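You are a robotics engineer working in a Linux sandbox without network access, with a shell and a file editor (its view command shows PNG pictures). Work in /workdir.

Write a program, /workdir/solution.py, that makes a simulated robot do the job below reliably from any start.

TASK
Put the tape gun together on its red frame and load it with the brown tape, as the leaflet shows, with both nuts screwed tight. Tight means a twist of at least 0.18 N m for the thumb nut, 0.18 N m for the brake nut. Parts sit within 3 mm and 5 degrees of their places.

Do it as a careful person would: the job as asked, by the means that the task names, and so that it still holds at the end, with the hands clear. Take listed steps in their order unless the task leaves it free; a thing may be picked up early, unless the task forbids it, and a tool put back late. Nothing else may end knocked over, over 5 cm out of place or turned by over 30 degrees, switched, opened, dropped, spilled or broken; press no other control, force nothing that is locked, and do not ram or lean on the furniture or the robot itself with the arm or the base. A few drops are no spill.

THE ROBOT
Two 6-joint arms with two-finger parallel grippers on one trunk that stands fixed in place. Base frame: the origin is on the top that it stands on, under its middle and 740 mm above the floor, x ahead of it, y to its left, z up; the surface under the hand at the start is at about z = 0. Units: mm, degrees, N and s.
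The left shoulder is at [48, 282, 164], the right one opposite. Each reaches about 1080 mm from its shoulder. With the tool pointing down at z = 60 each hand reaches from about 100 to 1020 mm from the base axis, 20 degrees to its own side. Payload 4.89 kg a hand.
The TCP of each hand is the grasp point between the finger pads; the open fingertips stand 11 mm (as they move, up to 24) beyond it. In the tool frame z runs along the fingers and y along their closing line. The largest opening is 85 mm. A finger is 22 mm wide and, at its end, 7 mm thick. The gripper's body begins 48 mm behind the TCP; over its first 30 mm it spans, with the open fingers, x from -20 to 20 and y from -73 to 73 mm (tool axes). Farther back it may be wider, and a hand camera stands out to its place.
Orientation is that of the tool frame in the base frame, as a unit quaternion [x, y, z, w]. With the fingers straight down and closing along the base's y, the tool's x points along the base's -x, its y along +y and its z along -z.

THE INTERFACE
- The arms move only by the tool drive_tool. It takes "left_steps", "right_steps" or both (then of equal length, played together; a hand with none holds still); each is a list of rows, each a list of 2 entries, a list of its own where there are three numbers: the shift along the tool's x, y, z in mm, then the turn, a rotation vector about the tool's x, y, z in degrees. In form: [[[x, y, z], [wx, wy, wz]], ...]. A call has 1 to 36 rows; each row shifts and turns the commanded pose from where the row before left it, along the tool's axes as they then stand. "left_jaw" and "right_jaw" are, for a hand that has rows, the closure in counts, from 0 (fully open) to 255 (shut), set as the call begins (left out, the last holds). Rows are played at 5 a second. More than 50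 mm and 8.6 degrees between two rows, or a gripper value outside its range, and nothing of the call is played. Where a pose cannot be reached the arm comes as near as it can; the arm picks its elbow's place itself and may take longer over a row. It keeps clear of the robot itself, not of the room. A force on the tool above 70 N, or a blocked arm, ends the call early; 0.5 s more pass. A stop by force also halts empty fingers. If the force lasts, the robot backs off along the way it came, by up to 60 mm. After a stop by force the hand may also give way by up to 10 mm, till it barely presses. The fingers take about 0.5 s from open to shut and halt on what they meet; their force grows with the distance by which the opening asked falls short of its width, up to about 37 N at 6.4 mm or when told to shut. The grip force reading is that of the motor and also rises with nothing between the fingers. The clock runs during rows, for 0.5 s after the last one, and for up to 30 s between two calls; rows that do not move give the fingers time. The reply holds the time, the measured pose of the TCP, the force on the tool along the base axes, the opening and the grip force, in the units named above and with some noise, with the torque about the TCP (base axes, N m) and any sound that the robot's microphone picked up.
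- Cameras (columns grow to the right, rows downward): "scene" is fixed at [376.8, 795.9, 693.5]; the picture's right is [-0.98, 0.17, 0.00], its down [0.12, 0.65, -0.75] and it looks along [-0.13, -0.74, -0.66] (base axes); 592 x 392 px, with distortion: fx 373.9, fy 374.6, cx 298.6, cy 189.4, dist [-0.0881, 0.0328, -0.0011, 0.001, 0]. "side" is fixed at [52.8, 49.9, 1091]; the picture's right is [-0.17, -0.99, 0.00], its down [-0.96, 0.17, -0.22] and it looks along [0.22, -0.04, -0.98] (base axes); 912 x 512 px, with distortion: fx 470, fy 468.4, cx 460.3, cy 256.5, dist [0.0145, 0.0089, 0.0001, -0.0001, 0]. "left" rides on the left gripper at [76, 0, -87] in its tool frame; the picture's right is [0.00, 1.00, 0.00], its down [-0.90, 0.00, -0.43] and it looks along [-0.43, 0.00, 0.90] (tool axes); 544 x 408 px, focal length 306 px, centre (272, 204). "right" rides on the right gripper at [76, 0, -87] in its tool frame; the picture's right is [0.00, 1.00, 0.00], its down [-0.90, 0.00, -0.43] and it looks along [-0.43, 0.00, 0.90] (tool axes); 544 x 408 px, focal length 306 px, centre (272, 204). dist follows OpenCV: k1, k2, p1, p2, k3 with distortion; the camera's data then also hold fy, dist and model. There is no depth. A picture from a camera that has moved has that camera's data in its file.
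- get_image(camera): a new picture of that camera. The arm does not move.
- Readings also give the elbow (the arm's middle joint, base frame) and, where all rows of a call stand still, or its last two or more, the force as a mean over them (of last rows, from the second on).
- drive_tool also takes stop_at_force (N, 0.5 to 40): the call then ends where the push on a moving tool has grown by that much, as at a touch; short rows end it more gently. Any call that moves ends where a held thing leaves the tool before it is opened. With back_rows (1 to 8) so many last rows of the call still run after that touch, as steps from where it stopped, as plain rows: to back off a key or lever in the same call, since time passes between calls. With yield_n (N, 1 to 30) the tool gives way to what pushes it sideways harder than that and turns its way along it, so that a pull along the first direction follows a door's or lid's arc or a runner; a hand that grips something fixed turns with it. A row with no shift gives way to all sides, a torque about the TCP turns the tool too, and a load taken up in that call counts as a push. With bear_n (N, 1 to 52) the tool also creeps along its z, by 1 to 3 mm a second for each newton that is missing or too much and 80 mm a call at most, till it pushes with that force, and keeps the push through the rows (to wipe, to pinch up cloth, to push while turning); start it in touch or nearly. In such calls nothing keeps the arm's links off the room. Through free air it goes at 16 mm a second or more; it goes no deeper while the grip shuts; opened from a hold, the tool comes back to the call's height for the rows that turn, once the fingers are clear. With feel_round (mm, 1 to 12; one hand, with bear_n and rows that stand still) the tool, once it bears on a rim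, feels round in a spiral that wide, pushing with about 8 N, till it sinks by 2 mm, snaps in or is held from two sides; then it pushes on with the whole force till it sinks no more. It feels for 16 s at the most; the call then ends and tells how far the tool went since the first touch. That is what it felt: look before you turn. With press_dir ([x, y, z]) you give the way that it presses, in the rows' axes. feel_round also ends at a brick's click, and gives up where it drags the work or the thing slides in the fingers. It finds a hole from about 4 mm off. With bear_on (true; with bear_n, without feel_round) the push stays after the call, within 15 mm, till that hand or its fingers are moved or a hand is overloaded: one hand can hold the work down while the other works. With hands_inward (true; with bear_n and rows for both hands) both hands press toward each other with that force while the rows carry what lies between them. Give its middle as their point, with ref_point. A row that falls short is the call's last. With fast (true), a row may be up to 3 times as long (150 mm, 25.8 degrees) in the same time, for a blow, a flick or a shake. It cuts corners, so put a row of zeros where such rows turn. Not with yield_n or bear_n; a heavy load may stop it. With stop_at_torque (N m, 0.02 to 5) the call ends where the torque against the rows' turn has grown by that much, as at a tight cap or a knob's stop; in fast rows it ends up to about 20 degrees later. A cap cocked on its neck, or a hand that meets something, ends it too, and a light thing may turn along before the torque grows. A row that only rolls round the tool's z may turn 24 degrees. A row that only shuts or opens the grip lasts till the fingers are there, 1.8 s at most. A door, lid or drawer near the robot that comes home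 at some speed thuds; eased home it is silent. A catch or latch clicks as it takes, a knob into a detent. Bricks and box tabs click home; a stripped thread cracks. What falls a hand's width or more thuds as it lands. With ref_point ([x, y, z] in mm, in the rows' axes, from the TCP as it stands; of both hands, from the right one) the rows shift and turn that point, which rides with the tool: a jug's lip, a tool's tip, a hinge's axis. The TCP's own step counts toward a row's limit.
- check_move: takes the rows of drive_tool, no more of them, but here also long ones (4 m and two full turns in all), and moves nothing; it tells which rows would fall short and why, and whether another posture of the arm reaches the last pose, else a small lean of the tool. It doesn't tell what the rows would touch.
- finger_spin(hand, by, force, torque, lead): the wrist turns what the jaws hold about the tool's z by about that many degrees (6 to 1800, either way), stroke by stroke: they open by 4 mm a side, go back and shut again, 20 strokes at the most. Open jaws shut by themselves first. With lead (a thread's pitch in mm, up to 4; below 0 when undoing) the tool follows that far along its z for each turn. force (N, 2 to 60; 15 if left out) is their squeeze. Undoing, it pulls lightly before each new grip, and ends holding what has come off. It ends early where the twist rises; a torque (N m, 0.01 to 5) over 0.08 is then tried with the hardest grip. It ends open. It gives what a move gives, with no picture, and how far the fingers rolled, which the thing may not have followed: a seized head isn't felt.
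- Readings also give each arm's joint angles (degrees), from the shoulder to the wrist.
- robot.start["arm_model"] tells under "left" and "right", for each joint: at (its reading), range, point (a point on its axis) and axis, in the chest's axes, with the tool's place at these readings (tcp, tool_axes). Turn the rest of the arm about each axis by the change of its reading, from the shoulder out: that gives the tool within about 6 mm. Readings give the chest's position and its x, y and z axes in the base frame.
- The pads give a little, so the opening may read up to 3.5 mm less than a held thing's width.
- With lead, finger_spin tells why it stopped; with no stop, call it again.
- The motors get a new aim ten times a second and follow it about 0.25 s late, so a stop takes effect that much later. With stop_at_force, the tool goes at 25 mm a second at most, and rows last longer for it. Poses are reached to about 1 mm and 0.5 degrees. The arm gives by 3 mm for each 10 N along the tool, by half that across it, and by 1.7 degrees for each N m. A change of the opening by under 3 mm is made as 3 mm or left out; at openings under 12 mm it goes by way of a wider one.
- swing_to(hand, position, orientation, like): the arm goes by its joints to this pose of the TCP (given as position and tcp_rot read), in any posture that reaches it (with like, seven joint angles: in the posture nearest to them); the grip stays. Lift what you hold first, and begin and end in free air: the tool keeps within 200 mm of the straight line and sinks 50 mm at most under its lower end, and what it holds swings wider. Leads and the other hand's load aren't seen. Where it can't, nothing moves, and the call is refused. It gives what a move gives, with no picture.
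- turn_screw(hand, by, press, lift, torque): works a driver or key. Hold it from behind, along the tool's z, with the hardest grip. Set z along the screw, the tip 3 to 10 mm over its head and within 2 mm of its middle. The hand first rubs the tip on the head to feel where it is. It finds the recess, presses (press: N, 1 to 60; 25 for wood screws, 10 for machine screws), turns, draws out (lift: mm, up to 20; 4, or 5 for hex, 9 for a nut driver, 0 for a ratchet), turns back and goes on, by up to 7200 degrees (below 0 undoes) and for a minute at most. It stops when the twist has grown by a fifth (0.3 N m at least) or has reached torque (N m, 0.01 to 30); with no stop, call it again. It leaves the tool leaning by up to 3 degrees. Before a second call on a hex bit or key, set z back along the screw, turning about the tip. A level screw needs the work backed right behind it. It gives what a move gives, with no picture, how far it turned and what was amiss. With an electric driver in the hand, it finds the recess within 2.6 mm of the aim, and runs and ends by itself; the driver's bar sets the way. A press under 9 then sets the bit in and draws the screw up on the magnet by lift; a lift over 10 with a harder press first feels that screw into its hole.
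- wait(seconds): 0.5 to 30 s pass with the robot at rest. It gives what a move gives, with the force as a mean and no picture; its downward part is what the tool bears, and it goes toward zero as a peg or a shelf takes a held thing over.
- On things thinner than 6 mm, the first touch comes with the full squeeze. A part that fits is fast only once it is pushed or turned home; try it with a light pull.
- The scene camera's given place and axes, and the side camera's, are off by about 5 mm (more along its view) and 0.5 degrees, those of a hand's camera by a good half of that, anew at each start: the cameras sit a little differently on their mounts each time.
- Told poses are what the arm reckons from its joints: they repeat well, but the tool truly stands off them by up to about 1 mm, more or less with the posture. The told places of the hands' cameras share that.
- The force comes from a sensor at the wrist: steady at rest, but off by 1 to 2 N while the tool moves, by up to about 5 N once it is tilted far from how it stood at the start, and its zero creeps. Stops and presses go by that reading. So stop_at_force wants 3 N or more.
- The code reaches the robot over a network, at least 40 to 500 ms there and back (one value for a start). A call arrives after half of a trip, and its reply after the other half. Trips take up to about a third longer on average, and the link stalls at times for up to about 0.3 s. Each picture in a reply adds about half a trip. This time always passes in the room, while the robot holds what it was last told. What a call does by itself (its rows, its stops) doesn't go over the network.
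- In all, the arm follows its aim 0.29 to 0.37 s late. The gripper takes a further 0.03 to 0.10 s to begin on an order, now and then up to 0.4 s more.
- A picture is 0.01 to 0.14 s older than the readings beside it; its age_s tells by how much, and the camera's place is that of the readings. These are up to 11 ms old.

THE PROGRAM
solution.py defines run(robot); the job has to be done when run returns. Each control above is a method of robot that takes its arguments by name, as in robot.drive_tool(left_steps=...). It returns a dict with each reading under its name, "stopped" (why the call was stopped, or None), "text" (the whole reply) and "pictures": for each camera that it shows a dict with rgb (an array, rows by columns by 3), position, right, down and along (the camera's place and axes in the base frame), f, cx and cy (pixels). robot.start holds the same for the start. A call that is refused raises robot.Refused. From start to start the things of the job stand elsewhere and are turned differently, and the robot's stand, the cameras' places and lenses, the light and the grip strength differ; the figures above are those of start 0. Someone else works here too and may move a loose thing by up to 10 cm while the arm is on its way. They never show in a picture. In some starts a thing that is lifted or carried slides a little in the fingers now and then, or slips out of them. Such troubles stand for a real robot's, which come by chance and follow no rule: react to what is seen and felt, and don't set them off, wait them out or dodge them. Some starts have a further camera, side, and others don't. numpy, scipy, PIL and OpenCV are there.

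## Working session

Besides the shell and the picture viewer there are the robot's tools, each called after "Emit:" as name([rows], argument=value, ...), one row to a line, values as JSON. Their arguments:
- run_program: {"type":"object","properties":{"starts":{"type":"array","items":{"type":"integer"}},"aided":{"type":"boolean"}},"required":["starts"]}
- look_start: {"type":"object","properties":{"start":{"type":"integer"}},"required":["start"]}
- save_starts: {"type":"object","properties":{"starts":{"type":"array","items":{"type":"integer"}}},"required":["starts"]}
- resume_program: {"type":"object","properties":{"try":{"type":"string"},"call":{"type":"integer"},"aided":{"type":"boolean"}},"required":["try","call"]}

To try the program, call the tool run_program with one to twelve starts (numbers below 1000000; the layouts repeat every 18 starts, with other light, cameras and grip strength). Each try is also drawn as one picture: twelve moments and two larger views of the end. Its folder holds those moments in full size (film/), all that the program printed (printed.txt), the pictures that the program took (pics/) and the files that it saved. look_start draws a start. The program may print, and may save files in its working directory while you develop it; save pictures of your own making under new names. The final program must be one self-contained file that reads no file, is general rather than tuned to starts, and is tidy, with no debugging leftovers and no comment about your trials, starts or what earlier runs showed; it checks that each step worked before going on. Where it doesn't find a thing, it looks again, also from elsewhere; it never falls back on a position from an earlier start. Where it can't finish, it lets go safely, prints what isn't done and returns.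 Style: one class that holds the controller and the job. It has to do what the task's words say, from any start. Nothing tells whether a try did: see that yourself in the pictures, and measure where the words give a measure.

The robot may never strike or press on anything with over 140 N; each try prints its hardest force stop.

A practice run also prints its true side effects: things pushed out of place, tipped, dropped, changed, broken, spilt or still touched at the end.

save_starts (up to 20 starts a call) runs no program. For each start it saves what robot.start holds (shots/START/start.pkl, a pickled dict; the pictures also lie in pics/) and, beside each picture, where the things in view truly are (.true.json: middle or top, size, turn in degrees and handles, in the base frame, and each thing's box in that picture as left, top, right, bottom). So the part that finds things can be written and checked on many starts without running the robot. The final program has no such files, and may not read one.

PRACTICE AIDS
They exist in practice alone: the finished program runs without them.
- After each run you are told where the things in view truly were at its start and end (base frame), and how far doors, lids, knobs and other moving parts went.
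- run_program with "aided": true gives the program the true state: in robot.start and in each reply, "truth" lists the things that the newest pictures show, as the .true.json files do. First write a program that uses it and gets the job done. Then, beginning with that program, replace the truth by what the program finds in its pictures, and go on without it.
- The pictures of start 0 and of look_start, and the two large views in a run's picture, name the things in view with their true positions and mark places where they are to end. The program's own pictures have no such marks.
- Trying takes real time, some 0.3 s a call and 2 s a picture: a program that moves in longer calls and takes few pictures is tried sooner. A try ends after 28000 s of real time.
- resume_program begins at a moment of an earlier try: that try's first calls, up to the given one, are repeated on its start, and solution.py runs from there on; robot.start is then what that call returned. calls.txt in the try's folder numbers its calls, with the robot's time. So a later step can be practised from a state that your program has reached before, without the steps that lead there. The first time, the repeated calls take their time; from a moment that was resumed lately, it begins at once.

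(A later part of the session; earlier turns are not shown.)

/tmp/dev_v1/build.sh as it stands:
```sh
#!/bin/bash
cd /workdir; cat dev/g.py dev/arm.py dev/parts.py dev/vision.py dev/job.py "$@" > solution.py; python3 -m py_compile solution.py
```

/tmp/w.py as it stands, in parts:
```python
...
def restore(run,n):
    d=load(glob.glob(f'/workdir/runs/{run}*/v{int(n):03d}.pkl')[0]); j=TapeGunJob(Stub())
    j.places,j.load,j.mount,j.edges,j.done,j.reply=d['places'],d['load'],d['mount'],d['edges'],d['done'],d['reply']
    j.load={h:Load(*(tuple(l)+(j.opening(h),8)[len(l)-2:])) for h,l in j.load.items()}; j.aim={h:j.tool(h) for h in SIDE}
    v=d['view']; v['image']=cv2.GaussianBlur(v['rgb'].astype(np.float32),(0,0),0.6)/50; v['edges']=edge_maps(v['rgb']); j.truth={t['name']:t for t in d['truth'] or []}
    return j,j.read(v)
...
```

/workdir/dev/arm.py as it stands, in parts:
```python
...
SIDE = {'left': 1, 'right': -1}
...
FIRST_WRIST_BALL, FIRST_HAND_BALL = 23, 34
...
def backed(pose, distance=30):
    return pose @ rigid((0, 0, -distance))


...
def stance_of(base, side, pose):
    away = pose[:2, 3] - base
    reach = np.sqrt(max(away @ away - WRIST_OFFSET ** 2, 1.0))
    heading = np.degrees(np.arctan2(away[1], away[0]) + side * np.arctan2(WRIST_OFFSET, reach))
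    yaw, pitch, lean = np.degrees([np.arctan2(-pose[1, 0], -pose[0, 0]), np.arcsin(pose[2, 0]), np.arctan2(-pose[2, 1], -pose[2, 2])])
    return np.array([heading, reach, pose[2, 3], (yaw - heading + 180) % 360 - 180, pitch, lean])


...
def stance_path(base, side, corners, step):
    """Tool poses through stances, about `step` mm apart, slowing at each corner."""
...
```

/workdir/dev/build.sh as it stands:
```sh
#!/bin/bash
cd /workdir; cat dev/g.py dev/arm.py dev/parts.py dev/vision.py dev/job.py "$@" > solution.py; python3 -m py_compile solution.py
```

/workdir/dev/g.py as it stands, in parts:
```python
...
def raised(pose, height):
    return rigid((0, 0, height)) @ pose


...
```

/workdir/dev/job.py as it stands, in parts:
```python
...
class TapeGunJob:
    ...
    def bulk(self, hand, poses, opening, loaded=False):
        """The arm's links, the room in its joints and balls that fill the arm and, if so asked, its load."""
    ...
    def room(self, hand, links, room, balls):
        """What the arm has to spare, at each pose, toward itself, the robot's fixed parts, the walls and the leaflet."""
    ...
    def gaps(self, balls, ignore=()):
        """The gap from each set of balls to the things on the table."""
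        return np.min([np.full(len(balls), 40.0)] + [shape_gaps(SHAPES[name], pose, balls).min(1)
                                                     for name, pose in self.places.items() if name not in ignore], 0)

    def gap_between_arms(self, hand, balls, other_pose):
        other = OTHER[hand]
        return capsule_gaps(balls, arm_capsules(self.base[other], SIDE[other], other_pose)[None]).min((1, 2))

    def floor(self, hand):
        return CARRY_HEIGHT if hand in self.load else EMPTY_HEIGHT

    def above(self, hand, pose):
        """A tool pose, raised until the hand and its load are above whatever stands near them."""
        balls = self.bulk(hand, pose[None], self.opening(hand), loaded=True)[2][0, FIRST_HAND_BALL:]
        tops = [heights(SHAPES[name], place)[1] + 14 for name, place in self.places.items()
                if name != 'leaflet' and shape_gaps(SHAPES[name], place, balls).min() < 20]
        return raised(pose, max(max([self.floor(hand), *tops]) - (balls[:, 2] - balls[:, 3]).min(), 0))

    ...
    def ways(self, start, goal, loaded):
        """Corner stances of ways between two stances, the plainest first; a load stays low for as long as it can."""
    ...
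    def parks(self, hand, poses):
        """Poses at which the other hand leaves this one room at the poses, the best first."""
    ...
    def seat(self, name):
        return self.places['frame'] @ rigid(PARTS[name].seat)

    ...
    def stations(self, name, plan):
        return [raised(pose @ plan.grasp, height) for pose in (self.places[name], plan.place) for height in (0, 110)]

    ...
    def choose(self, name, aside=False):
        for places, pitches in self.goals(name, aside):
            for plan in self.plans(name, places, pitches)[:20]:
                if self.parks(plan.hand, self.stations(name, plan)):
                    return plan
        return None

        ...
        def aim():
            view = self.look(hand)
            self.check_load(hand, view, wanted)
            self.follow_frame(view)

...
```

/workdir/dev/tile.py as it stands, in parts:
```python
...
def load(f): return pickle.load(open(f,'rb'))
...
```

```bash
cd /workdir; cat dev/log.py dev/drop.py dev/drops.py dev/resume.py; cat /tmp/lg.sh /tmp/w.py /tmp/z.py /tmp/t.py
```

```text
# ---- development wrapper
import pickle as _pk, time as _tm
np.set_printoptions(precision=1,suppress=True,linewidth=200)
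_OFF={'wiper flap':(1,-21.8),'pistol grip':(-20.5,54),'cheek bar':(23.5,0),'tape gun frame':(9,-43.3),'leaflet':(0,-96.5)}
_LOG=open('log.txt','w')
def _f(a):
    if isinstance(a,np.ndarray) and a.shape==(4,4): return '<%.1f %.1f %.1f y%.1f t%.1f>'%(*a[:3,3],yaw_of(a) if a[2,2]>-.3 else np.degrees(np.arctan2(-a[0,1],a[1,1])),min(tilt_of(a),180-tilt_of(a)) if a[2,2]<-.3 else tilt_of(a))
    if isinstance(a,dict): return 'view' if 'rgb' in a else '{'+' '.join(f'{k}:{_f(v)}' for k,v in a.items() if k!='stations')+'}'
    if isinstance(a,Plan): return f'Plan({a.cost:.0f} {a.hand} w{a.width} o{a.opening} at{_f(a.place@a.grasp)})'
    if isinstance(a,(list,tuple)): return f'[{len(a)}]' if len(a)>6 or (isinstance(a,list) and len(a)>2) else '('+' '.join(_f(x) for x in a)+')'
    if isinstance(a,(float,np.floating)): return '%.2f'%a
    if isinstance(a,np.ndarray) and a.size>8: return f'arr{a.shape}'
    return str(a)
class _Spy:
    def __init__(s,r): s.r=r; s.start=r.start; s.Refused=r.Refused; s.n=0; s.truth=None; s.t=0
    def __getattr__(s,k):
        def call(**a):
            q=getattr(s.r,k)(**a); s.n+=1; s.t=q.get('time',s.t)
            if k=='get_image': s.truth=q.get('truth')
            extra=[l for l in q['text'].split('\n') if l.startswith(('heard','stopped','fingers rolled')) or 'short' in l]
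            if extra:
                h='left' if 'left_steps' in a or a.get('hand')=='left' else 'right'
                _w(f"   ! {k} {h} {q.get(h+'_position')} F{q.get(h+'_force')} w{q.get(h+'_grip_width')} "+' / '.join(extra).replace("; the commanded pose now lies on the row's line, as far along as the tool got","").replace("the force on the tool changed by as much as was asked","touch")[:200])
            return q
        return call
def _w(t): _LOG.write(f'{_J.robot.n:4d} {_J.robot.t:5.0f} {t}\n'); _LOG.flush()
_depth=[0]
def _wrap(name,pre=False):
    fn=getattr(TapeGunJob,name)
    def g(s,*a,**k):
        head='  '*_depth[0]+name+' '+' '.join(_f(x) for x in a)
        if pre: _w(head+' ...')
        _depth[0]+=1
        try: r=fn(s,*a,**k)
        except Exception as e: _w(head+f' RAISED {e}'); raise
        finally: _depth[0]-=1
        if not pre or r is not None: _w(head+' -> '+_f(r))
        return r
    setattr(TapeGunJob,name,g)
for _n in ('install','approach','pick_up','put_on_pin','put_down','screw_down','press','search','study','calibrate','inspect'): _wrap(_n,True)
for _n in ('choose','lower','find','best_fit','sight','obstacle'): _wrap(_n)
_look=TapeGunJob.look; _cnt=[0]
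def _l(s,h):
    v=_look(s,h); _cnt[0]+=1; v['n']=_cnt[0]
    _pk.dump(dict(view={k:v[k] for k in v if k not in('image','edges','colours','free')},places=dict(s.places),load={h:tuple(l) for h,l in s.load.items()},mount=dict(s.mount),edges=s.edges,base=s.base,lost=dict(s.lost),done=list(s.done),truth=s.robot.truth,reply={k:x for k,x in s.reply.items() if k not in('pictures','text','truth')}),open(f'v{_cnt[0]:03d}.pkl','wb'))
    _w('  '*_depth[0]+f'look v{_cnt[0]:03d} {h} {_f(v["tool"])} w{s.opening(h)}'); return v
TapeGunJob.look=_l
_cl=TapeGunJob.check_load
def _c(s,h,v,w):
    a=s.load[h][1]; e=''
    try: return _cl(s,h,v,w)
    except RuntimeError as x: e=str(x); raise
    finally:
        b=s.load[h][1]; c=SHAPES[s.load[h][0]]['centre']
        _w('  '*_depth[0]+f'  in hand {s.load[h][0]}: shift {carry(b,c)-carry(a,c)} turn {turn_of(b@inverse(a))} {e}')
TapeGunJob.check_load=_c
def run(robot):
    global _J
    _J=TapeGunJob(_Spy(robot)); t=_tm.process_time()
    try: _J.run()
    finally: _w('end'); print('done',len(_J.done),'time',_J.robot.t,'cpu',round(_tm.process_time()-t))

_cal=TapeGunJob.calibrate
def _cc(s,h,v):
    _cal(s,h,v); m=inverse(CAMERA_MOUNT)@s.mount[h]; _w(f'mount {h} {m[:3,3]} {turn_of(m)*10} frame {_f(s.places["frame"])}')
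TapeGunJob.calibrate=_cc

# ---- development only: lets go of each part once on its way to the pin
import zlib as _z
_drop={'left':None,'done':set(),'rng':None}
_pop=TapeGunJob.put_on_pin
def _p(s,name,plan):
    if _drop['rng'] is None: _drop['rng']=np.random.default_rng(_z.crc32(str(s.robot.start['left_position']).encode())+_SEED)
    _drop['left']=None if name in _drop['done'] or name not in _WHICH else _drop['rng'].uniform(0,200); _drop['done'].add(name)
    try: return _pop(s,name,plan)
    finally: _drop['left']=None
TapeGunJob.put_on_pin=_p
_drv=TapeGunJob.drive
def _d(s,h,poses,**o):
    if _drop['left'] is not None and h in s.load:
        prev=s.aim[h]
        for k,p in enumerate(poses):
            if heights(SHAPES[s.load[h].name],p@s.load[h].pose)[0]>45 or norm((p-s.seat(s.load[h].name))[:2,3])<70: _drop['left']-=apart(prev,p)[0]
            prev=p
            if _drop['left']<0:
                _drop['left']=None; l=s.load.pop(h)
                if k: _drv(s,h,poses[:k],**o)
                _w(f'DROP {l.name} from {_f(inverse(s.places["frame"])@s.tool(h)@l.pose)}')
                c=np.interp(l.width+5,(0,10.5,21.3,31.3,42.4,64.5,85.3),(255,224,192,160,128,64,0))
                _drv(s,h,poses[k:k+2],**{h+'_jaw':int(c)}); s.lost[l.name]=s.tool(h)[:3,3]
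                raise RuntimeError(f'dropped {l.name}')
    return _drv(s,h,poses,**o)
TapeGunJob.drive=_d
_SEED=0; _WHICH=list(PARTS)
"""drops.py RUNPREFIX: where each dropped part was let go and where it lay (frame coordinates)"""
import sys,re; sys.path.insert(0,'/workdir/dev')
from lib import *
for folder in sorted(f for a in sys.argv[1:] for f in glob.glob(f'/workdir/runs/{a}*')):
    L=open(folder+'/log.txt').read().split('\n'); cur=None; print(folder.split('/')[-1])
    for i,l in enumerate(L):
        m=re.search(r'install (\w+ \w+) \.\.\.',l)
        if m: cur=m[1]
        if 'DROP' in l or ('slipped' in l and 'RAISED' in l and 'lower' not in l):
            src=re.search(r'<(.*?)>',l)[1] if 'DROP' in l else 'slip'
            end=next((k for k in range(i,len(L)) if re.search(r' install .*(\.\.\.|RAISED)| end$',L[k])),len(L)-1)
            vs=[int(x) for x in re.findall(r'look v(\d+)','\n'.join(L[i:end]))]; t=None
            for n in vs[:5]:
                d=load(f'{folder}/v{n:03d}.pkl'); t=next((t for t in d['truth'] or [] if t['name']==cur),None)
                if t: break
            w=(np.round(carry(inverse(d['places']['frame']),t['centre'])).tolist(),'tilt',t['tilt']) if t else None
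            picks=sum('pick_up' in x and x.endswith('...') for x in L[i:end])
            print(f'  {cur:16s} v{vs[0] if vs else 0} from {src} -> {w} picks {picks} views {len(vs)}','FAILED' if 'RAISED' in L[end] else '')
"""resume.py RUN VIEW [body-file]: builds solution.py that starts from the state logged at that view."""
import sys,glob,pickle,base64,subprocess,re
import numpy as np
run,n=sys.argv[1],int(sys.argv[2]); folder=glob.glob(f'/workdir/runs/{run}*')[0]
sys.path.insert(0,'/workdir/dev'); from data import load
d=load(f'{folder}/v{n:03d}.pkl')
def plain(x):
    if isinstance(x,np.ndarray): return f'np.array({x.tolist()})'
    if isinstance(x,dict): return '{'+','.join(f'{k!r}:{plain(v)}' for k,v in x.items())+'}'
    if isinstance(x,(list,tuple)): return ('[%s]' if isinstance(x,list) else '(%s,)')%','.join(map(plain,x))
    return repr(x.item() if hasattr(x,'item') else x)
call=[l.split()[0] for l in open(folder+'/log.txt') if f'look v{n:03d}' in l][0]
body=open(sys.argv[3]).read() if len(sys.argv)>3 else ''
src=f'''
_S={plain({k:d.get(k,{}) for k in ('places','load','mount','edges','done','lost')})}
def _body(J):
    J.survey=lambda: None; inst=J.install; J.install=lambda n: None if n in J.done else inst(n); J.run()
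{body}
def run(robot):
    global _J
    spy=_Spy(robot); spy.n={call}; spy.start=dict(robot.wait(seconds=0.5)); spy.start['arm_model']={{h:{{'point':[[60,420*s,0]]}} for h,s in SIDE.items()}}
    _J=J=TapeGunJob(spy); J.base={plain(d['base']) if 'base' in d else 'J.base'}
    J.places,J.mount,J.edges,J.done,J.lost=(_S[k] for k in ('places','mount','edges','done','lost')); J.load={{h:Load(*(*l,8)[:4]) for h,l in _S['load'].items()}}
    _body(J); print('done',len(J.done),'time',spy.t)
'''
open('/tmp/res_tail.py','w').write(src)
subprocess.run(['/workdir/dev/build.sh','dev/log.py','/tmp/res_tail.py'])
print('try',folder.split('/')[-1],'call',call)
#!/bin/bash
# run from to
cut -c1-${4:-150} /workdir/runs/$1*/log.txt | grep -v "best_fit\| find \|approach.*->\|pick_up.*\.\.\.\|approach.*\.\.\." | sed 's/stopped in row/row/; s/ hand)//; s/drive_tool //' | awk -v a=$2 -v b=$3 '$1>=a && $1<=b'
import sys; sys.path.insert(0,'/workdir/dev')
from lib import *
def restore(run,n):
    d=load(glob.glob(f'/workdir/runs/{run}*/v{int(n):03d}.pkl')[0]); j=TapeGunJob(Stub())
    j.places,j.load,j.mount,j.edges,j.done,j.reply=d['places'],d['load'],d['mount'],d['edges'],d['done'],d['reply']
    j.load={h:Load(*(tuple(l)+(j.opening(h),8)[len(l)-2:])) for h,l in j.load.items()}; j.aim={h:j.tool(h) for h in SIDE}
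    v=d['view']; v['image']=cv2.GaussianBlur(v['rgb'].astype(np.float32),(0,0),0.6)/50; v['edges']=edge_maps(v['rgb']); j.truth={t['name']:t for t in d['truth'] or []}
    return j,j.read(v)
def items(j,v):
    L=[(n,v['tool']@h) for n,h,*_ in j.load.values()]+[(n,p) for n,p in j.places.items() if n not in('leaflet','board','rest')]
    return [(SHAPES[n],p,j.covers(v,n)) for n,p in L]
if __name__=='__main__':
    mode,cols=sys.argv[1],int(sys.argv[2]); out=[]
    for a in sys.argv[3:]:
        if ':' in a: run,a=a.split(':')
        j,v=restore(run,a)
        im=overlay(v,[]) if mode=='raw' else overlay(v,items(j,v)) if mode=='full' else overlay(v,items(j,v)[:1],400,45)
        cv2.putText(im,a,(4,16),0,.6,(255,255,0),1); out.append(im)
    tile(out,cols,'/workdir/pics/a.png')
import sys; sys.path.insert(0,'/tmp')
from w import *
# z.py RUN x y z half views...
run=sys.argv[1]; P=np.array([float(a) for a in sys.argv[2:5]]); half=float(sys.argv[5]); out=[]
for n in sys.argv[6:]:
    j,v=restore(run,n); L=carry(inverse(v['camera']),P); px=project(v,L); s=200/(half*v['focal']/L[2])
    im=(255*(v['rgb']/255.)**.5).astype(np.uint8)
    im=cv2.warpAffine(im,np.array([[s,0,200-px[0]*s],[0,s,200-px[1]*s]]),(400,400),flags=cv2.INTER_CUBIC)[::-1,::-1].copy()
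    cv2.putText(im,n,(4,16),0,.6,(255,255,0),1); out.append(im)
tile(out,4,'/workdir/pics/a.png')
import sys; sys.path.insert(0,'/tmp')
from w import *
np.set_printoptions(precision=1,suppress=True,linewidth=200)
run,name=sys.argv[1:3]
for n in sys.argv[3:]:
    j,v=restore(run,n); t=j.truth.get(name)
    p=j.places.get(name); 
    if p is None: p=[v['tool']@h for m,h,*_ in j.load.values() if m==name]; p=p[0] if p else None
    print(n,'believed',None if p is None else (carry(p,SHAPES[name]['centre']),round(yaw_of(p),1)),'truth',t and {k:t[k] for k in t if k not in('box','name')})
```

```bash
cd /workdir; dev/build.sh dev/log.py; grep -c "_drop" solution.py
```

```text
0
```

Emit:
run_program(starts=[53,54,55,56,57,58])

```text
start 53: the program ran to its end; ended at 1295 s after 525 calls; force stops 0; side effects: none; picture: runs/019_start53/film.png
truly, at the start (base frame, mm): wiper flap middle [289.0, 71.0, 26.0], turned -16.0 degrees; pressure roller middle [218.0, -51.0, 26.0], turned 134.0 degrees; pistol grip middle [204.0, 230.0, 22.0], turned -7.0 degrees; cheek bar middle [429.0, 156.0, 14.0], turned -90.0 degrees; tape hub middle [448.0, -533.0, 26.0], turned -163.0 degrees; parcel tape middle [503.0, -326.0, 24.0], turned -33.0 degrees; brake disc middle [288.0, -131.0, 5.0], turned -2.0 degrees; thumb nut middle [494.0, 145.0, 8.0], turned -25.0 degrees; brake nut middle [236.0, -298.0, 8.0], turned 63.0 degrees; leaflet middle [638.0, -29.0, 133.0], turned -91.0 degrees; tape gun frame middle [431.0, -98.0, 52.0], turned -90.0 degrees; rib rest middle [429.0, 156.0, 6.0], turned 0.0 degrees
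truly, at the end (base frame, mm): wiper flap middle [408.0, -33.0, 42.0], turned -87.0 degrees; pressure roller middle [387.0, -68.0, 42.0], turned 116.0 degrees; pistol grip middle [334.0, -129.0, 46.0], turned -89.0 degrees; cheek bar middle [388.0, -85.0, 70.0], turned -89.0 degrees; tape hub middle [458.0, -142.0, 42.0], turned -89.0 degrees; parcel tape middle [458.0, -142.0, 43.0], turned -31.0 degrees; brake disc middle [458.0, -142.0, 73.0], turned 29.0 degrees; thumb nut middle [388.0, -108.0, 80.0], turned -63.0 degrees; brake nut middle [458.0, -142.0, 86.0], turned 68.0 degrees
Fitting the wiper flap: a part slipped out of the fingers.
Fitting the thumb nut: a part slipped out of the fingers.
done 9 time 1294.9 cpu 75

start 54: the program ran to its end; ended at 1073 s after 406 calls; force stops 0; side effects: none; picture: runs/019_start54/film.png
truly, at the start (base frame, mm): wiper flap middle [187.0, 236.0, 26.0], turned -56.0 degrees; pressure roller middle [285.0, 187.0, 26.0], turned 101.0 degrees; pistol grip middle [438.0, 417.0, 22.0], turned -104.0 degrees; cheek bar middle [416.0, 241.0, 14.0], turned -71.0 degrees; tape hub middle [207.0, 96.0, 26.0], turned -15.0 degrees; parcel tape middle [340.0, -230.0, 24.0], turned 1.0 degrees; brake disc middle [228.0, -349.0, 5.0], turned -93.0 degrees; thumb nut middle [225.0, -199.0, 8.0], turned -59.0 degrees; brake nut middle [323.0, -376.0, 8.0], turned 48.0 degrees; leaflet middle [578.0, 8.0, 133.0], turned -89.0 degrees; rib rest middle [416.0, 241.0, 6.0], turned 19.0 degrees; tape gun frame middle [381.0, 2.0, 52.0], turned -90.0 degrees
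truly, at the end (base frame, mm): wiper flap middle [358.0, 66.0, 42.0], turned -89.0 degrees; pressure roller middle [337.0, 32.0, 42.0], turned 113.0 degrees; pistol grip middle [284.0, -28.0, 46.0], turned -90.0 degrees; cheek bar middle [338.0, 16.0, 70.0], turned -89.0 degrees; tape hub middle [407.0, -43.0, 42.0], turned -1.0 degrees; parcel tape middle [407.0, -43.0, 43.0], turned -1.0 degrees; brake disc middle [408.0, -43.0, 73.0], turned -32.0 degrees; thumb nut middle [338.0, -8.0, 80.0], turned -91.0 degrees; brake nut middle [408.0, -42.0, 86.0], turned 37.0 degrees; rib rest middle [417.0, 241.0, 6.0], turned 19.0 degrees
Fitting the thumb nut: there is no clear way.
Fitting the thumb nut: there is no clear way.
Fitting the thumb nut: there is no clear way.
Fitting the thumb nut: the fingers did not close on the thumb nut as they should.
done 9 time 1073.1 cpu 64

start 55: the program ran to its end; ended at 1271 s after 421 calls; force stops 0; side effects: none; picture: runs/019_start55/film.png
truly, at the start (base frame, mm): wiper flap middle [115.0, -16.0, 26.0], turned -61.0 degrees; pressure roller middle [280.0, 169.0, 26.0], turned 158.0 degrees; pistol grip middle [371.0, 304.0, 22.0], turned -145.0 degrees; cheek bar middle [360.0, 126.0, 14.0], turned -98.0 degrees; tape hub middle [199.0, -130.0, 26.0], turned 108.0 degrees; parcel tape middle [495.0, -507.0, 24.0], turned 41.0 degrees; brake disc middle [68.0, -177.0, 5.0], turned 121.0 degrees; thumb nut middle [299.0, 80.0, 8.0], turned 174.0 degrees; brake nut middle [368.0, -322.0, 8.0], turned 45.0 degrees; leaflet middle [630.0, -58.0, 133.0], turned -88.0 degrees; tape gun frame middle [431.0, -98.0, 52.0], turned -90.0 degrees; rib rest middle [360.0, 126.0, 6.0], turned -8.0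 degrees
truly, at the end (base frame, mm): wiper flap middle [409.0, -34.0, 42.0], turned -90.0 degrees; pressure roller middle [387.0, -68.0, 42.0], turned 102.0 degrees; pistol grip middle [334.0, -128.0, 46.0], turned -90.0 degrees; cheek bar middle [388.0, -84.0, 70.0], turned -90.0 degrees; tape hub middle [458.0, -143.0, 42.0], turned 90.0 degrees; parcel tape middle [458.0, -142.0, 43.0], turned 39.0 degrees; brake disc middle [457.0, -142.0, 73.0], turned 146.0 degrees; thumb nut middle [387.0, -108.0, 80.0], turned 109.0 degrees; brake nut middle [458.0, -143.0, 86.0], turned -17.0 degrees
Fitting the thumb nut: the fingers did not close on the thumb nut as they should.
done 9 time 1270.9 cpu 57

start 56: the program ran to its end; ended at 1020 s after 390 calls; force stops 0; side effects: none; picture: runs/019_start56/film.png
truly, at the start (base frame, mm): wiper flap middle [380.0, 291.0, 26.0], turned 178.0 degrees; pressure roller middle [319.0, 448.0, 26.0], turned -126.0 degrees; pistol grip middle [241.0, 338.0, 22.0], turned -171.0 degrees; cheek bar middle [437.0, 250.0, 14.0], turned -86.0 degrees; tape hub middle [175.0, -301.0, 26.0], turned 58.0 degrees; parcel tape middle [355.0, -161.0, 24.0], turned 131.0 degrees; brake disc middle [281.0, 40.0, 5.0], turned -99.0 degrees; thumb nut middle [257.0, 219.0, 8.0], turned 67.0 degrees; brake nut middle [204.0, 44.0, 8.0], turned 173.0 degrees; leaflet middle [629.0, 82.0, 133.0], turned -87.0 degrees; tape gun frame middle [431.0, 52.0, 52.0], turned -90.0 degrees; rib rest middle [437.0, 250.0, 6.0], turned 4.0 degrees
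truly, at the end (base frame, mm): wiper flap middle [408.0, 115.0, 42.0], turned -91.0 degrees; pressure roller middle [387.0, 82.0, 42.0], turned 124.0 degrees; pistol grip middle [334.0, 21.0, 46.0], turned -89.0 degrees; cheek bar middle [388.0, 65.0, 70.0], turned -89.0 degrees; tape hub middle [458.0, 7.0, 42.0], turned -180.0 degrees; parcel tape middle [458.0, 8.0, 43.0], turned 132.0 degrees; brake disc middle [458.0, 7.0, 73.0], turned -83.0 degrees; thumb nut middle [388.0, 42.0, 80.0], turned -16.0 degrees; brake nut middle [458.0, 8.0, 86.0], turned 174.0 degrees; rib rest middle [437.0, 250.0, 6.0], turned 4.0 degrees
done 9 time 1019.8 cpu 54

start 57: the program ran to its end; ended at 1077 s after 388 calls; force stops 0; side effects: none; picture: runs/019_start57/film.png
truly, at the start (base frame, mm): wiper flap middle [302.0, 195.0, 26.0], turned -23.0 degrees; pressure roller middle [299.0, -77.0, 26.0], turned -105.0 degrees; pistol grip middle [431.0, 321.0, 22.0], turned 115.0 degrees; cheek bar middle [397.0, 157.0, 14.0], turned -104.0 degrees; tape hub middle [158.0, 7.0, 26.0], turned 124.0 degrees; parcel tape middle [567.0, -418.0, 24.0], turned 156.0 degrees; brake disc middle [108.0, -266.0, 5.0], turned -142.0 degrees; thumb nut middle [476.0, 111.0, 8.0], turned 54.0 degrees; brake nut middle [456.0, -306.0, 8.0], turned 123.0 degrees; leaflet middle [632.0, 2.0, 133.0], turned -90.0 degrees; rib rest middle [397.0, 157.0, 6.0], turned -14.0 degrees
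truly, at the end (base frame, mm): wiper flap middle [410.0, 15.0, 42.0], turned -90.0 degrees; pressure roller middle [388.0, -18.0, 42.0], turned -137.0 degrees; pistol grip middle [334.0, -78.0, 46.0], turned -90.0 degrees; cheek bar middle [388.0, -35.0, 70.0], turned -90.0 degrees; tape hub middle [458.0, -94.0, 42.0], turned 0.0 degrees; parcel tape middle [457.0, -95.0, 43.0], turned 111.0 degrees; brake disc middle [457.0, -94.0, 73.0], turned -124.0 degrees; thumb nut middle [388.0, -58.0, 80.0], turned 1.0 degrees; brake nut middle [458.0, -94.0, 86.0], turned 97.0 degrees
done 9 time 1077.0 cpu 53

start 58: the program ran to its end; ended at 1095 s after 382 calls; force stops 0; side effects: none; picture: runs/019_start58/film.png
truly, at the start (base frame, mm): wiper flap middle [220.0, 87.0, 26.0], turned 58.0 degrees; pressure roller middle [227.0, -157.0, 26.0], turned 28.0 degrees; pistol grip middle [438.0, 362.0, 22.0], turned -67.0 degrees; cheek bar middle [397.0, 114.0, 14.0], turned -62.0 degrees; tape hub middle [186.0, -53.0, 26.0], turned 107.0 degrees; parcel tape middle [383.0, -404.0, 24.0], turned -136.0 degrees; brake disc middle [270.0, -366.0, 5.0], turned 164.0 degrees; thumb nut middle [161.0, 202.0, 8.0], turned -19.0 degrees; brake nut middle [233.0, -438.0, 8.0], turned -1.0 degrees; leaflet middle [575.0, -46.0, 133.0], turned -90.0 degrees; rib rest middle [397.0, 114.0, 6.0], turned 28.0 degrees; tape gun frame middle [381.0, -98.0, 52.0], turned -90.0 degrees
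truly, at the end (base frame, mm): wiper flap middle [358.0, -35.0, 42.0], turned -89.0 degrees; pressure roller middle [337.0, -69.0, 42.0], turned 11.0 degrees; pistol grip middle [284.0, -130.0, 46.0], turned -89.0 degrees; cheek bar middle [338.0, -86.0, 70.0], turned -89.0 degrees; tape hub middle [409.0, -143.0, 42.0], turned 90.0 degrees; parcel tape middle [408.0, -144.0, 43.0], turned -136.0 degrees; brake disc middle [407.0, -143.0, 73.0], turned -178.0 degrees; thumb nut middle [338.0, -109.0, 80.0], turned -119.0 degrees; brake nut middle [408.0, -143.0, 86.0], turned -82.0 degrees
Fitting the brake nut: the hand cannot go down to the brake nut.
done 9 time 1094.5 cpu 54
```

```bash
cd /workdir; for r in 019_start54 019_start55; do echo == $r; a=$(grep -n "install thumb nut \.\.\." runs/$r/log.txt | awk '{print $2}'); b=$(grep -n "install tape hub \.\.\." runs/$r/log.txt | awk '{print $2}'); /tmp/lg.sh $r $a $b 170; done
```

```text
== 019_start54
 208   394     look v034 right <339.4 15.1 129.6 y89.8 t0.6> w85.2
 208   394   inspect cheek bar right -> 0.72
 208   394 install thumb nut ...
 208   394     choose thumb nut -> Plan(19 left w28 o50 at<339.1 -6.9 99.4 y-45.1 t0.0>)
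 208   394   obstacle thumb nut -> None
 208   394     choose thumb nut False -> Plan(19 left w28 o50 at<339.1 -6.9 99.4 y-45.1 t0.0>)
 211   403   approach thumb nut False RAISED there is no clear way
 211   403     choose thumb nut -> Plan(21 left w28 o50 at<339.1 -6.9 99.4 y-45.1 t0.0>)
 211   403   obstacle thumb nut -> None
 211   403     choose thumb nut False -> Plan(21 left w28 o50 at<339.1 -6.9 99.4 y-45.1 t0.0>)
 211   403   approach thumb nut False RAISED there is no clear way
 211   403     choose thumb nut -> Plan(22 left w28 o50 at<339.1 -6.9 99.4 y-45.1 t0.0>)
 211   403   obstacle thumb nut -> None
 211   403     choose thumb nut False -> Plan(22 left w28 o50 at<339.1 -6.9 99.4 y-45.1 t0.0>)
 211   403   approach thumb nut False RAISED there is no clear way
 211   403     choose thumb nut -> Plan(23 left w28 o50 at<339.1 -6.9 99.4 y-45.1 t0.0>)
 211   403   obstacle thumb nut -> None
 211   403     choose thumb nut False -> Plan(23 left w28 o50 at<339.1 -6.9 99.4 y-45.1 t0.0>)
 217   422     look v035 left <225.7 -198.7 101.3 y-139.4 t0.1> w84.8
 217   422     sight thumb nut view -> True
 221   432     lower left <225.4 -198.9 27.6 y-139.2 t0.0> -> 0.14
 223   437   pick_up thumb nut Plan(23 left w28 o50 at<339.1 -6.9 99.4 y-45.1 t0.0>) RAISED the fingers did not close on the thumb nut as they should
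 224   440     choose thumb nut -> Plan(24 left w28 o50 at<339.1 -6.9 99.4 y-45.1 t0.0>)
 224   440   obstacle thumb nut -> None
 224   440     choose thumb nut False -> Plan(24 left w28 o50 at<339.1 -6.9 99.4 y-45.1 t0.0>)
 229   452     look v036 left <225.4 -199.3 101.7 y25.8 t0.3> w85.2
 229   452     sight thumb nut view -> True
 229   452     choose thumb nut False -> Plan(19 left w28 o50 at<339.1 -6.9 99.4 y-45.1 t0.0>)
 233   459     look v037 left <185.5 -158.0 101.4 y-64.3 t0.3> w85.2
 233   459     sight thumb nut view -> True
 237   470     lower left <186.0 -157.6 27.6 y-64.2 t0.0> -> 0.74
 241   475     look v038 left <185.9 -157.2 50.3 y-64.3 t0.4> w28.0
 241   475       in hand thumb nut: shift [-0.  -0.1 -0. ] turn [0. 0. 0.] 
 241   475   put_on_pin thumb nut Plan(19 left w28 o50 at<339.1 -6.9 99.4 y-45.1 t0.0>) ...
 245   482     look v039 left <338.8 -6.5 141.8 y-45.2 t0.4> w28.0
 245   482       in hand thumb nut: shift [-0.   0.1  0. ] turn [0. 0. 0.] 
 248   487    ! left [338.3, -6.9, 106.2] F[0.2, 0.1, 0.2] w28.0 row 8 (left: touch
 248   487     lower left <338.2 -6.6 98.8 y-45.0 t0.4> 8 -> 7.40
 251   492   put_on_pin thumb nut Plan(19 left w28 o50 at<339.1 -6.9 99.4 y-45.1 t0.0>) -> 5.90
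 251   492   inspect thumb nut left ...
 254   496     look v040 left <338.2 -6.9 136.5 y-45.2 t0.4> w84.8
 254   496   inspect thumb nut left -> 5.14
 254   496   screw_down thumb nut ...
 258   500     look v041 left <338.1 -6.9 103.7 y-59.8 t0.2> w84.8
 261   506     lower left <338.1 -6.8 108.6 y-60.1 t0.0> -> -0.36
 262   570    ! finger_spin left [337.8, -7.5, 104.6] F[0.2, -0.1, -1.3] w41.2 fingers rolled: 1030.0
 263   632    ! finger_spin left [337.6, -7.9, 101.0] F[0.4, 0.5, -0.6] w41.2 fingers rolled: 900.0
 264   667    ! finger_spin left [337.8, -7.1, 99.9] F[0.2, -0.1, -0.7] w41.2 fingers rolled: 252.0 / stopped: the twist at the wrist rose to the torque asked for
 265   669   press thumb nut ...
 269   671     look v042 left <338.4 -7.2 130.2 y-45.4 t0.0> w41.2
 272   678    ! left [338.4, -7.6, 111.1] F[0.1, 0.2, 0.2] w13.2 row 11 (left: touch
 272   678     lower left <338.2 -7.2 103.9 y-44.0 t0.0> -> 7.24
 273   679 install tape hub ...
 273   679     choose tape hub -> Plan(6 left w27 o49 at<408.8 -41.0 65.5 y-44.0 t0.0>)
 273   679   obstacle tape hub -> None
 273   679     choose tape hub False -> Plan(6 left w27 o49 at<408.8 -41.0 65.5 y-44.0 t0.0>)
== 019_start55
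 221   511     look v036 right <388.7 -86.3 114.9 y90.8 t0.1> w84.8
 221   511   inspect cheek bar right -> 0.66
 221   511 install thumb nut ...
 221   511     choose thumb nut -> Plan(20 right w28 o50 at<389.5 -107.8 99.4 y45.0 t0.0>)
 221   511   obstacle thumb nut -> None
 221   511     choose thumb nut False -> Plan(20 right w28 o50 at<389.5 -107.8 99.4 y45.0 t0.0>)
 227   521     look v037 right <299.8 78.4 101.4 y46.5 t0.2> w84.8
 227   521     sight thumb nut view -> True
 231   534     lower right <299.7 79.4 27.5 y46.7 t0.0> -> 0.30
 233   539   pick_up thumb nut Plan(20 right w28 o50 at<389.5 -107.8 99.4 y45.0 t0.0>) RAISED the fingers did not close on the thumb nut as they should
 234   542     choose thumb nut -> Plan(20 left w28 o50 at<389.5 -107.8 99.4 y-45.0 t0.0>)
 234   542   obstacle thumb nut -> None
 234   542     choose thumb nut False -> Plan(20 left w28 o50 at<389.5 -107.8 99.4 y-45.0 t0.0>)
 241   560     look v038 left <299.5 79.1 101.2 y-13.2 t0.2> w84.8
 241   560     sight thumb nut view -> True
 241   560     choose thumb nut False -> Plan(19 left w28 o50 at<389.5 -107.8 99.4 y-45.0 t0.0>)
 245   567     look v039 left <246.3 49.1 101.0 y-43.0 t0.4> w84.8
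 245   567     sight thumb nut view -> True
 249   580     lower left <246.3 49.0 27.6 y-43.3 t0.0> -> 0.64
 253   586     look v040 left <245.9 48.8 49.9 y-43.5 t0.4> w27.7
 253   586       in hand thumb nut: shift [0.3 0.1 0.1] turn [-0. -0.  0.] 
 253   586   put_on_pin thumb nut Plan(19 left w28 o50 at<389.5 -107.8 99.4 y-45.0 t0.0>) ...
 257   595     look v041 left <390.5 -108.4 142.3 y-45.1 t0.5> w27.7
 257   595       in hand thumb nut: shift [-0.  0.  0.] turn [-0. -0.  0.] 
 260   602    ! left [388.8, -107.8, 105.8] F[-0.3, 0.2, 1.5] w27.7 row 9 (left: touch
 260   602     lower left <388.5 -107.9 98.6 y-45.3 t0.4> 8 -> 7.16
 263   608   put_on_pin thumb nut Plan(19 left w28 o50 at<389.5 -107.8 99.4 y-45.0 t0.0>) -> 5.66
 263   608   inspect thumb nut left ...
 266   613     look v042 left <388.5 -107.6 136.6 y-45.1 t0.5> w84.5
 266   613   inspect thumb nut left -> 3.98
 266   613   screw_down thumb nut ...
 270   618     look v043 left <388.7 -107.2 103.6 y-59.9 t0.1> w84.5
 273   627     lower left <388.5 -107.3 107.4 y-59.8 t0.0> -> -0.07
 274   690    ! finger_spin left [387.9, -107.3, 105.5] F[0.2, 0.4, 1.2] w41.9 fingers rolled: 1040.0
 275   760    ! finger_spin left [387.1, -107.7, 102.8] F[-0.5, 0.1, 1.3] w41.6 fingers rolled: 1080.0
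 276   785    ! finger_spin left [388.3, -108.1, 102.7] F[-0.9, 0.8, 1.2] w42.2 fingers rolled: 112.0 / stopped: the twist at the wrist rose to the torque asked for
 277   787   press thumb nut ...
 281   791     look v044 left <388.3 -107.1 128.5 y-89.8 t0.2> w42.2
 284   799    ! left [388.5, -107.1, 111.8] F[0.3, 0.5, 2.8] w13.2 row 10 (left: touch
 284   799     lower left <388.2 -107.0 103.8 y-89.7 t0.0> -> 7.97
 285   801 install tape hub ...
 285   801     choose tape hub -> Plan(6 left w27 o49 at<458.3 -141.7 65.5 y-44.7 t0.0>)
 285   801   obstacle tape hub -> None
 285   801     choose tape hub False -> Plan(6 left w27 o49 at<458.3 -141.7 65.5 y-44.7 t0.0>)
```

View /workdir/runs/019_start54/film.png

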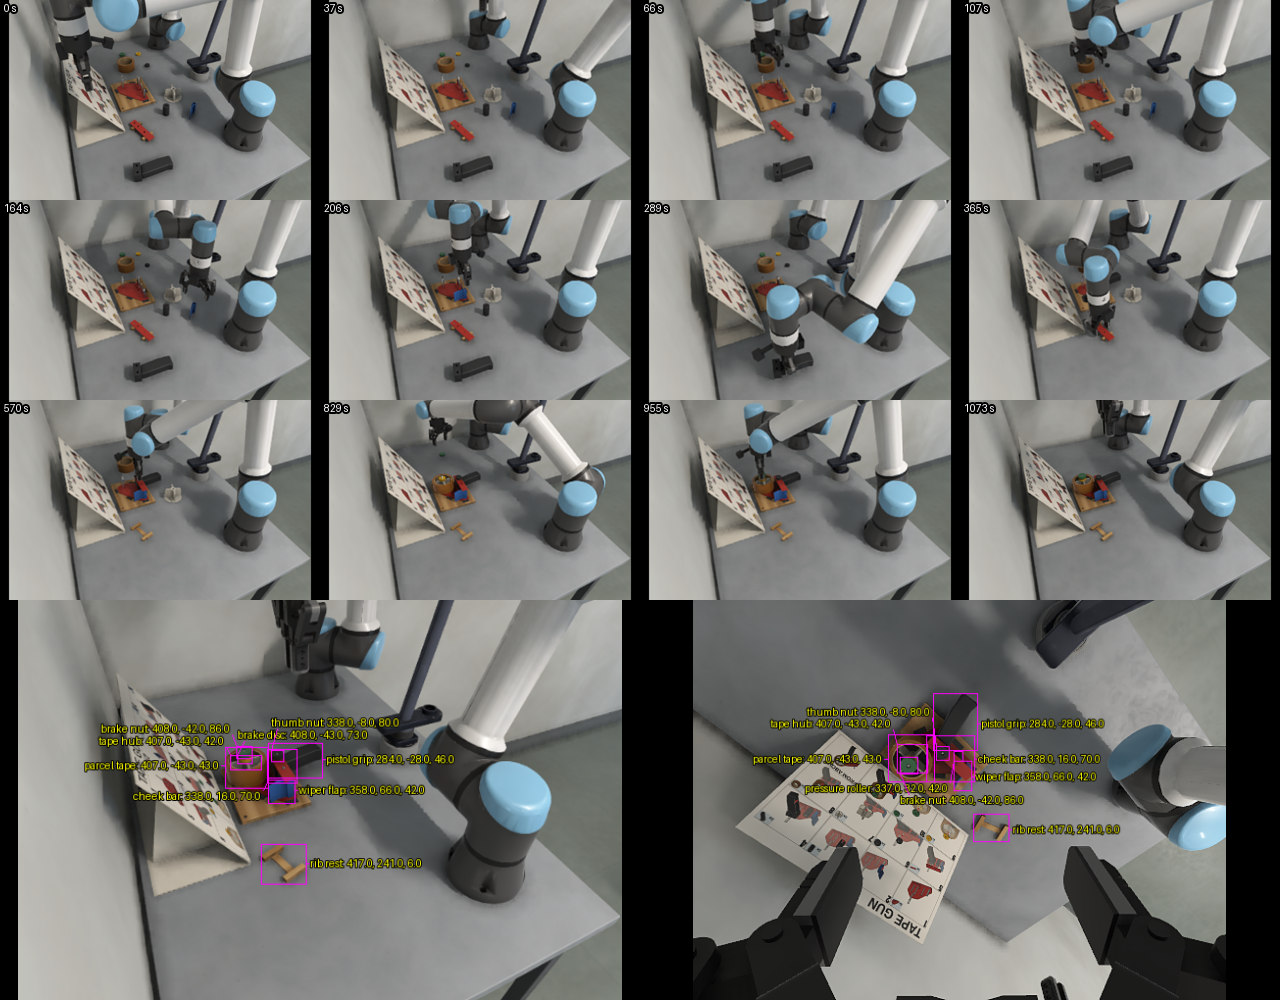

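```bash
cd /workdir; cat dev/lib.py; cat /tmp/p.py | head -60; cat /tmp/p2.py /tmp/p3.py; cat /tmp/ed.py
```

```text
import sys; sys.path.insert(0,'/workdir/dev')
from data import *
exec(''.join(open('/workdir/dev/'+f).read() for f in ('g.py','arm.py','parts.py','vision.py','job.py')))
TT=load('/workdir/dev/truth.pkl')
OFF={'wiper flap':(1,-21.8),'pistol grip':(-20.5,54),'cheek bar':(23.5,0),'tape gun frame':(9,-43.3),'leaflet':(0,-96.5)}
def tpose(t): 
    if t['name']=='rib rest': return upright(*t['centre'][:2],0,t['yaw']+90)
    return upright(*t['centre'][:2],12 if t['name']=='cheek bar' else 0,t['yaw'])@upright(*OFF.get(t['name'],(0,0)))
def mkview(d):
    C=np.eye(4); U,_,Vt=np.linalg.svd(np.array([d['right'],d['down'],d['along']]).T); C[:3,:3]=U@Vt; C[:3,3]=d['position']
    return dict(rgb=d['rgb'],image=cv2.GaussianBlur(d['rgb'].astype(np.float32),(0,0),0.6)/50,focal=d['f'],centre=np.array([d['cx'],d['cy']])-.5,camera=C)
def sil(v,shape,pose):
    m=np.zeros(v['rgb'].shape[:2],np.uint8)
    for s in shape['solids']:
        px=project(v,carry(inverse(v['camera'])@pose,s['corners']))
        cv2.fillConvexPoly(m,cv2.convexHull(np.round(px*8).astype(np.int32)),1,shift=3)
    return m
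BASE={h:np.array([60.,420.*SIDE[h]]) for h in SIDE}
def qpose(p):
    T=np.eye(4); T[:3,:3]=Rotation.from_quat(p[1]).as_matrix(); T[:3,3]=p[0]; return T
PAL={'red':(255,0,0),'blue':(0,0,255),'brown':(160,90,20),'yellow':(255,255,0),'green':(0,255,0),'white':(255,255,255),'black':(255,0,255)}
def paint(v):
    o=sum(v['colours'][c][...,None]*np.array(PAL[c]) for c in PAL); o=np.clip(o,0,255)
    o=np.where(v['free'][...,None],o,v['rgb']*.8); return o.astype(np.uint8)[::-1,::-1]
def overlay(v,items,size=None,pad=12,gam=.5):
    """items: (shape, world pose, covers); returns a picture with the visible edge points"""
    P=[]
    for sh,pose,cov in items:
        at=inverse(v['camera'])@pose; P.append(project(v,carry(at,sh['points'][visible_edges(sh,at,v,cov)])))
    im=(255*(v['rgb']/255.)**gam).astype(np.uint8)
    if size and len(P[0]):
        lo,hi=P[0].min(0)-pad,P[0].max(0)+pad; s=size/(hi-lo).max(); lo=(lo+hi)/2-size/s/2
        im=cv2.warpAffine(im,np.array([[s,0,-lo[0]*s],[0,s,-lo[1]*s]]),(size,size),flags=cv2.INTER_CUBIC); P=[(p-lo)*s for p in P]
    elif size: im=cv2.resize(im,(size,size))
    for p,c in zip(P,[(0,255,0),(255,255,0),(0,255,255),(255,0,255)]*5):
        for q in p: cv2.circle(im,tuple(np.round(q*8).astype(int).tolist()),8 if size else 3,c,-1,cv2.LINE_AA,3)
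    return im[::-1,::-1].copy()
MC0={'left':CAMERA_MOUNT@rigid([-2.08,1.31,3.68],[.07,-.36,-.1]),'right':CAMERA_MOUNT@rigid([-.28,-.25,-3.51],[-.06,-.1,-.2])}
def calview(d,h,M=MC0):
    v=mkview(d); v['tool']=v['camera']@inverse(CAMERA_MOUNT); v['tool'][:3,3]=d['pose'][h][0]; v['camera']=v['tool']@M[h]; v['hand']=h; return v

class Stub:
    class Refused(Exception): pass
    def __init__(s):
        s.start={'arm_model':{h:{'point':[[*BASE[h],0]]} for h in SIDE}}
        for h in SIDE: s.start.update({h+'_position':[390,286*SIDE[h],450],h+'_tcp_rot':[0,1,0,0],h+'_grip_width':85})
    def wait(s,**k): return s.r
    def get_image(s,camera): return {'pictures':{camera:s.d}}
def see(job,d,h):
    s=job.robot; s.d=d; s.r={}
    for g in SIDE: s.r.update({g+'_position':d['pose'][g][0],g+'_tcp_rot':d['pose'][g][1],g+'_grip_width':d['width']})
    return job.look(h)
import sys,time; sys.path.insert(0,'/workdir/dev')
from lib import *
def setup(k,upto=None):
    j=TapeGunJob(Stub()); T=TT[k]; F=tpose(T['tape gun frame']); c=T['tape gun frame']['centre']
    j.places={'frame':F,'board':F,'leaflet':tpose(T['leaflet'])}
    j.edges=[(0,1,c[0]+300,True),(1,1,c[1]+604,False),(1,-1,-c[1]+580,True)]
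    for n in PARTS: j.note(n,tpose(T[n]))
    for n in PARTS:
        if n==upto or upto is None: break
        j.places[n]=j.seat(n); j.done.append(n)
    return j
import sys; sys.path.insert(0,'/tmp')
from p import *
np.set_printoptions(precision=1,suppress=True,linewidth=200)
def play(j,n,verbose=False):
    o=''
    for it in range(6):
        t=time.time(); ob=j.obstacle(n); m=ob or n
        p=j.choose(m,bool(ob)); t=time.time()-t
        if not p: return o+f' |{m} NONE'
        st=stance_of(j.base[p.hand],SIDE[p.hand],j.places[m]@p.grasp); st2=stance_of(j.base[p.hand],SIDE[p.hand],p.place@p.grasp); j.places[m]=p.place
        final=norm((p.place-j.seat(m))[:2,3])<5
        if verbose or abs(st[4])>1 or not final or p.opening<p.width+20 and p.opening<85 or p.cost>28 or t>3: o+=f" |{m} {p.hand[0]} c{p.cost:.0f} p{st[4]:.0f}/{st[5]:.0f}>{st2[4]:.0f}/{st2[5]:.0f} w{p.width} o{p.opening-p.width:.0f}"+('' if final else f" ->{p.place[:2,3].round()}")+(f' {t:.0f}s' if t>2 else '')
        if final: return o
    return o+' ENDLESS'
if __name__=='__main__':
  for k in range(18):
    j=setup(k); o=f'{k}'
    for n in PARTS:
        o+=play(j,n)
        j.places[n]=j.seat(n); j.done.append(n)
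    print(o,flush=True)
import sys; sys.path.insert(0,'/tmp')
from p2 import *
names=[n for n in PARTS if len(sys.argv)<2 or any(a in n for a in sys.argv[1:])]
for n in names:
    for rank,ups in enumerate(PARTS[n].rests):
        for up in ups if rank else ():
            for yaw in (20,140):
                j=setup(7,n); j.places[n]=upright(300,-260,0,yaw)@resting(n,up)
                for m in list(j.loose()):
                    if m!=n and apart(j.places[m],j.places[n])[0]<120: del j.places[m]
                print(n,np.round(up,2),yaw,play(j,n,True).replace(n,''),flush=True)
class Ed:
    def __init__(s,f): s.f='/workdir/dev/'+f; s.s=open(s.f).read()
    def __call__(s,a,b):
        assert s.s.count(a)==1,(s.s.count(a),a); s.s=s.s.replace(a,b); open(s.f,'w').write(s.s)
```

```bash
cd /workdir; cat > /tmp/q1.py <<'E'
import sys; sys.path.insert(0,'/tmp')
from w import *
np.set_printoptions(precision=1,suppress=True,linewidth=200)
j,v=restore('019_start54',34); j.done.append('cheek bar')
d=load(glob.glob('/workdir/runs/019_start54/v034.pkl')[0]); j.base=d['base']
j.places['cheek bar']=j.seat('cheek bar')
n='thumb nut'; plan=j.choose(n); h=plan.hand
pose=j.places[n]@plan.grasp
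spots=j.parks(h,j.stations(n,plan)); print([stance_of(j.base['right'],-1,s) for s in spots[:4]])
goal=raised(j.above(h,backed(pose)),24)
base,side=j.base[h],SIDE[h]
print('start',stance_of(base,side,j.aim[h]),'goal',stance_of(base,side,goal))
for k,corners in enumerate(j.ways(stance_of(base,side,j.aim[h]),stance_of(base,side,goal),False)):
    poses=stance_path(base,side,corners,40); links,room,balls=j.bulk(h,poses,85,loaded=True)
    S=np.array([j.room(h,links,room,balls),3*(j.gaps(balls[:,FIRST_WRIST_BALL:])-12),j.gap_between_arms(h,balls,spots[0])-24,3*((balls[...,2]-balls[...,3]).min(1)-j.floor(h)+6)])
    print(k,S.min(1),S.argmin(1),len(poses),S[:,-1])
    if k>8: break
E
python3 /tmp/q1.py; /tmp/lg.sh 019_start54 195 208
```

```text
[array([ 45., 380., 620.,   0.,  -0.,  -0.]), array([ 30., 380., 620.,   0.,  -0.,  -0.]), array([ 60., 380., 620.,   0.,  -0.,  -0.]), array([ 15., 380., 620.,   0.,  -0.,  -0.])]
start [-45.  379.8 619.7  -0.2  -0.3   0.1] goal [-62.9 626.1 101.2  -1.3   0.   -0. ]
0 [  52.    84.  -114.5   90.3] [ 0  0  9 22] 23 [ 52.   84.  112.3  90.3]
1 [ -48.    84.  -120.2   90.3] [ 8  0  6 33] 34 [ 52.   84.  112.3  90.3]
2 [ -48.    84.  -112.4   90.3] [ 6  0  6 34] 35 [ 52.   84.  112.3  90.3]
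3 [ -48.    84.  -106.4   90.3] [ 5  0 24 37] 38 [ 52.   84.  112.3  90.3]
4 [ -48.    84.  -106.4   90.3] [ 2  0 29 42] 43 [ 52.   84.  112.3  90.3]
5 [  52.    84.  -126.6   90.3] [ 0  0 16 33] 34 [ 52.   84.  112.3  90.3]
6 [ 52.   84.  -92.7  90.3] [ 0  0 15 32] 33 [ 52.   84.  112.3  90.3]
7 [  52.    84.  -126.    90.3] [ 0  0 17 32] 33 [ 52.   84.  112.3  90.3]
8 [  52.    84.  -108.    90.3] [ 0  0 14 27] 28 [ 52.   84.  112.3  90.3]
9 [  52.    84.  -126.5   90.3] [ 0  0 11 32] 33 [ 52.   84.  112.3  90.3]
 198   378     look v033 right <338.7 15.4 131.3 y89.8 t0.3> w28.0
 198   378       in hand cheek bar: shift [-0. -0.  0.] turn [0.  0.1 0. ] 
 201   384     lower right <338.8 15.4 83.9 y89.8 t0.4> 6 -> 1.80
 205   391   put_on_pin cheek bar Plan(38 right w28 o50 at<338.5 14.9 84.4 y89.9 t0.0>) -> 0.30
 205   391   inspect cheek bar right ...
 208   394     look v034 right <339.4 15.1 129.6 y89.8 t0.6> w85.2
 208   394   inspect cheek bar right -> 0.72
 208   394 install thumb nut ...
 208   394     choose thumb nut -> Plan(19 left w28 o50 at<339.1 -6.9 99.4 y-45.1 t0.0>)
 208   394   obstacle thumb nut -> None
 208   394     choose thumb nut False -> Plan(19 left w28 o50 at<339.1 -6.9 99.4 y-45.1 t0.0>)
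```

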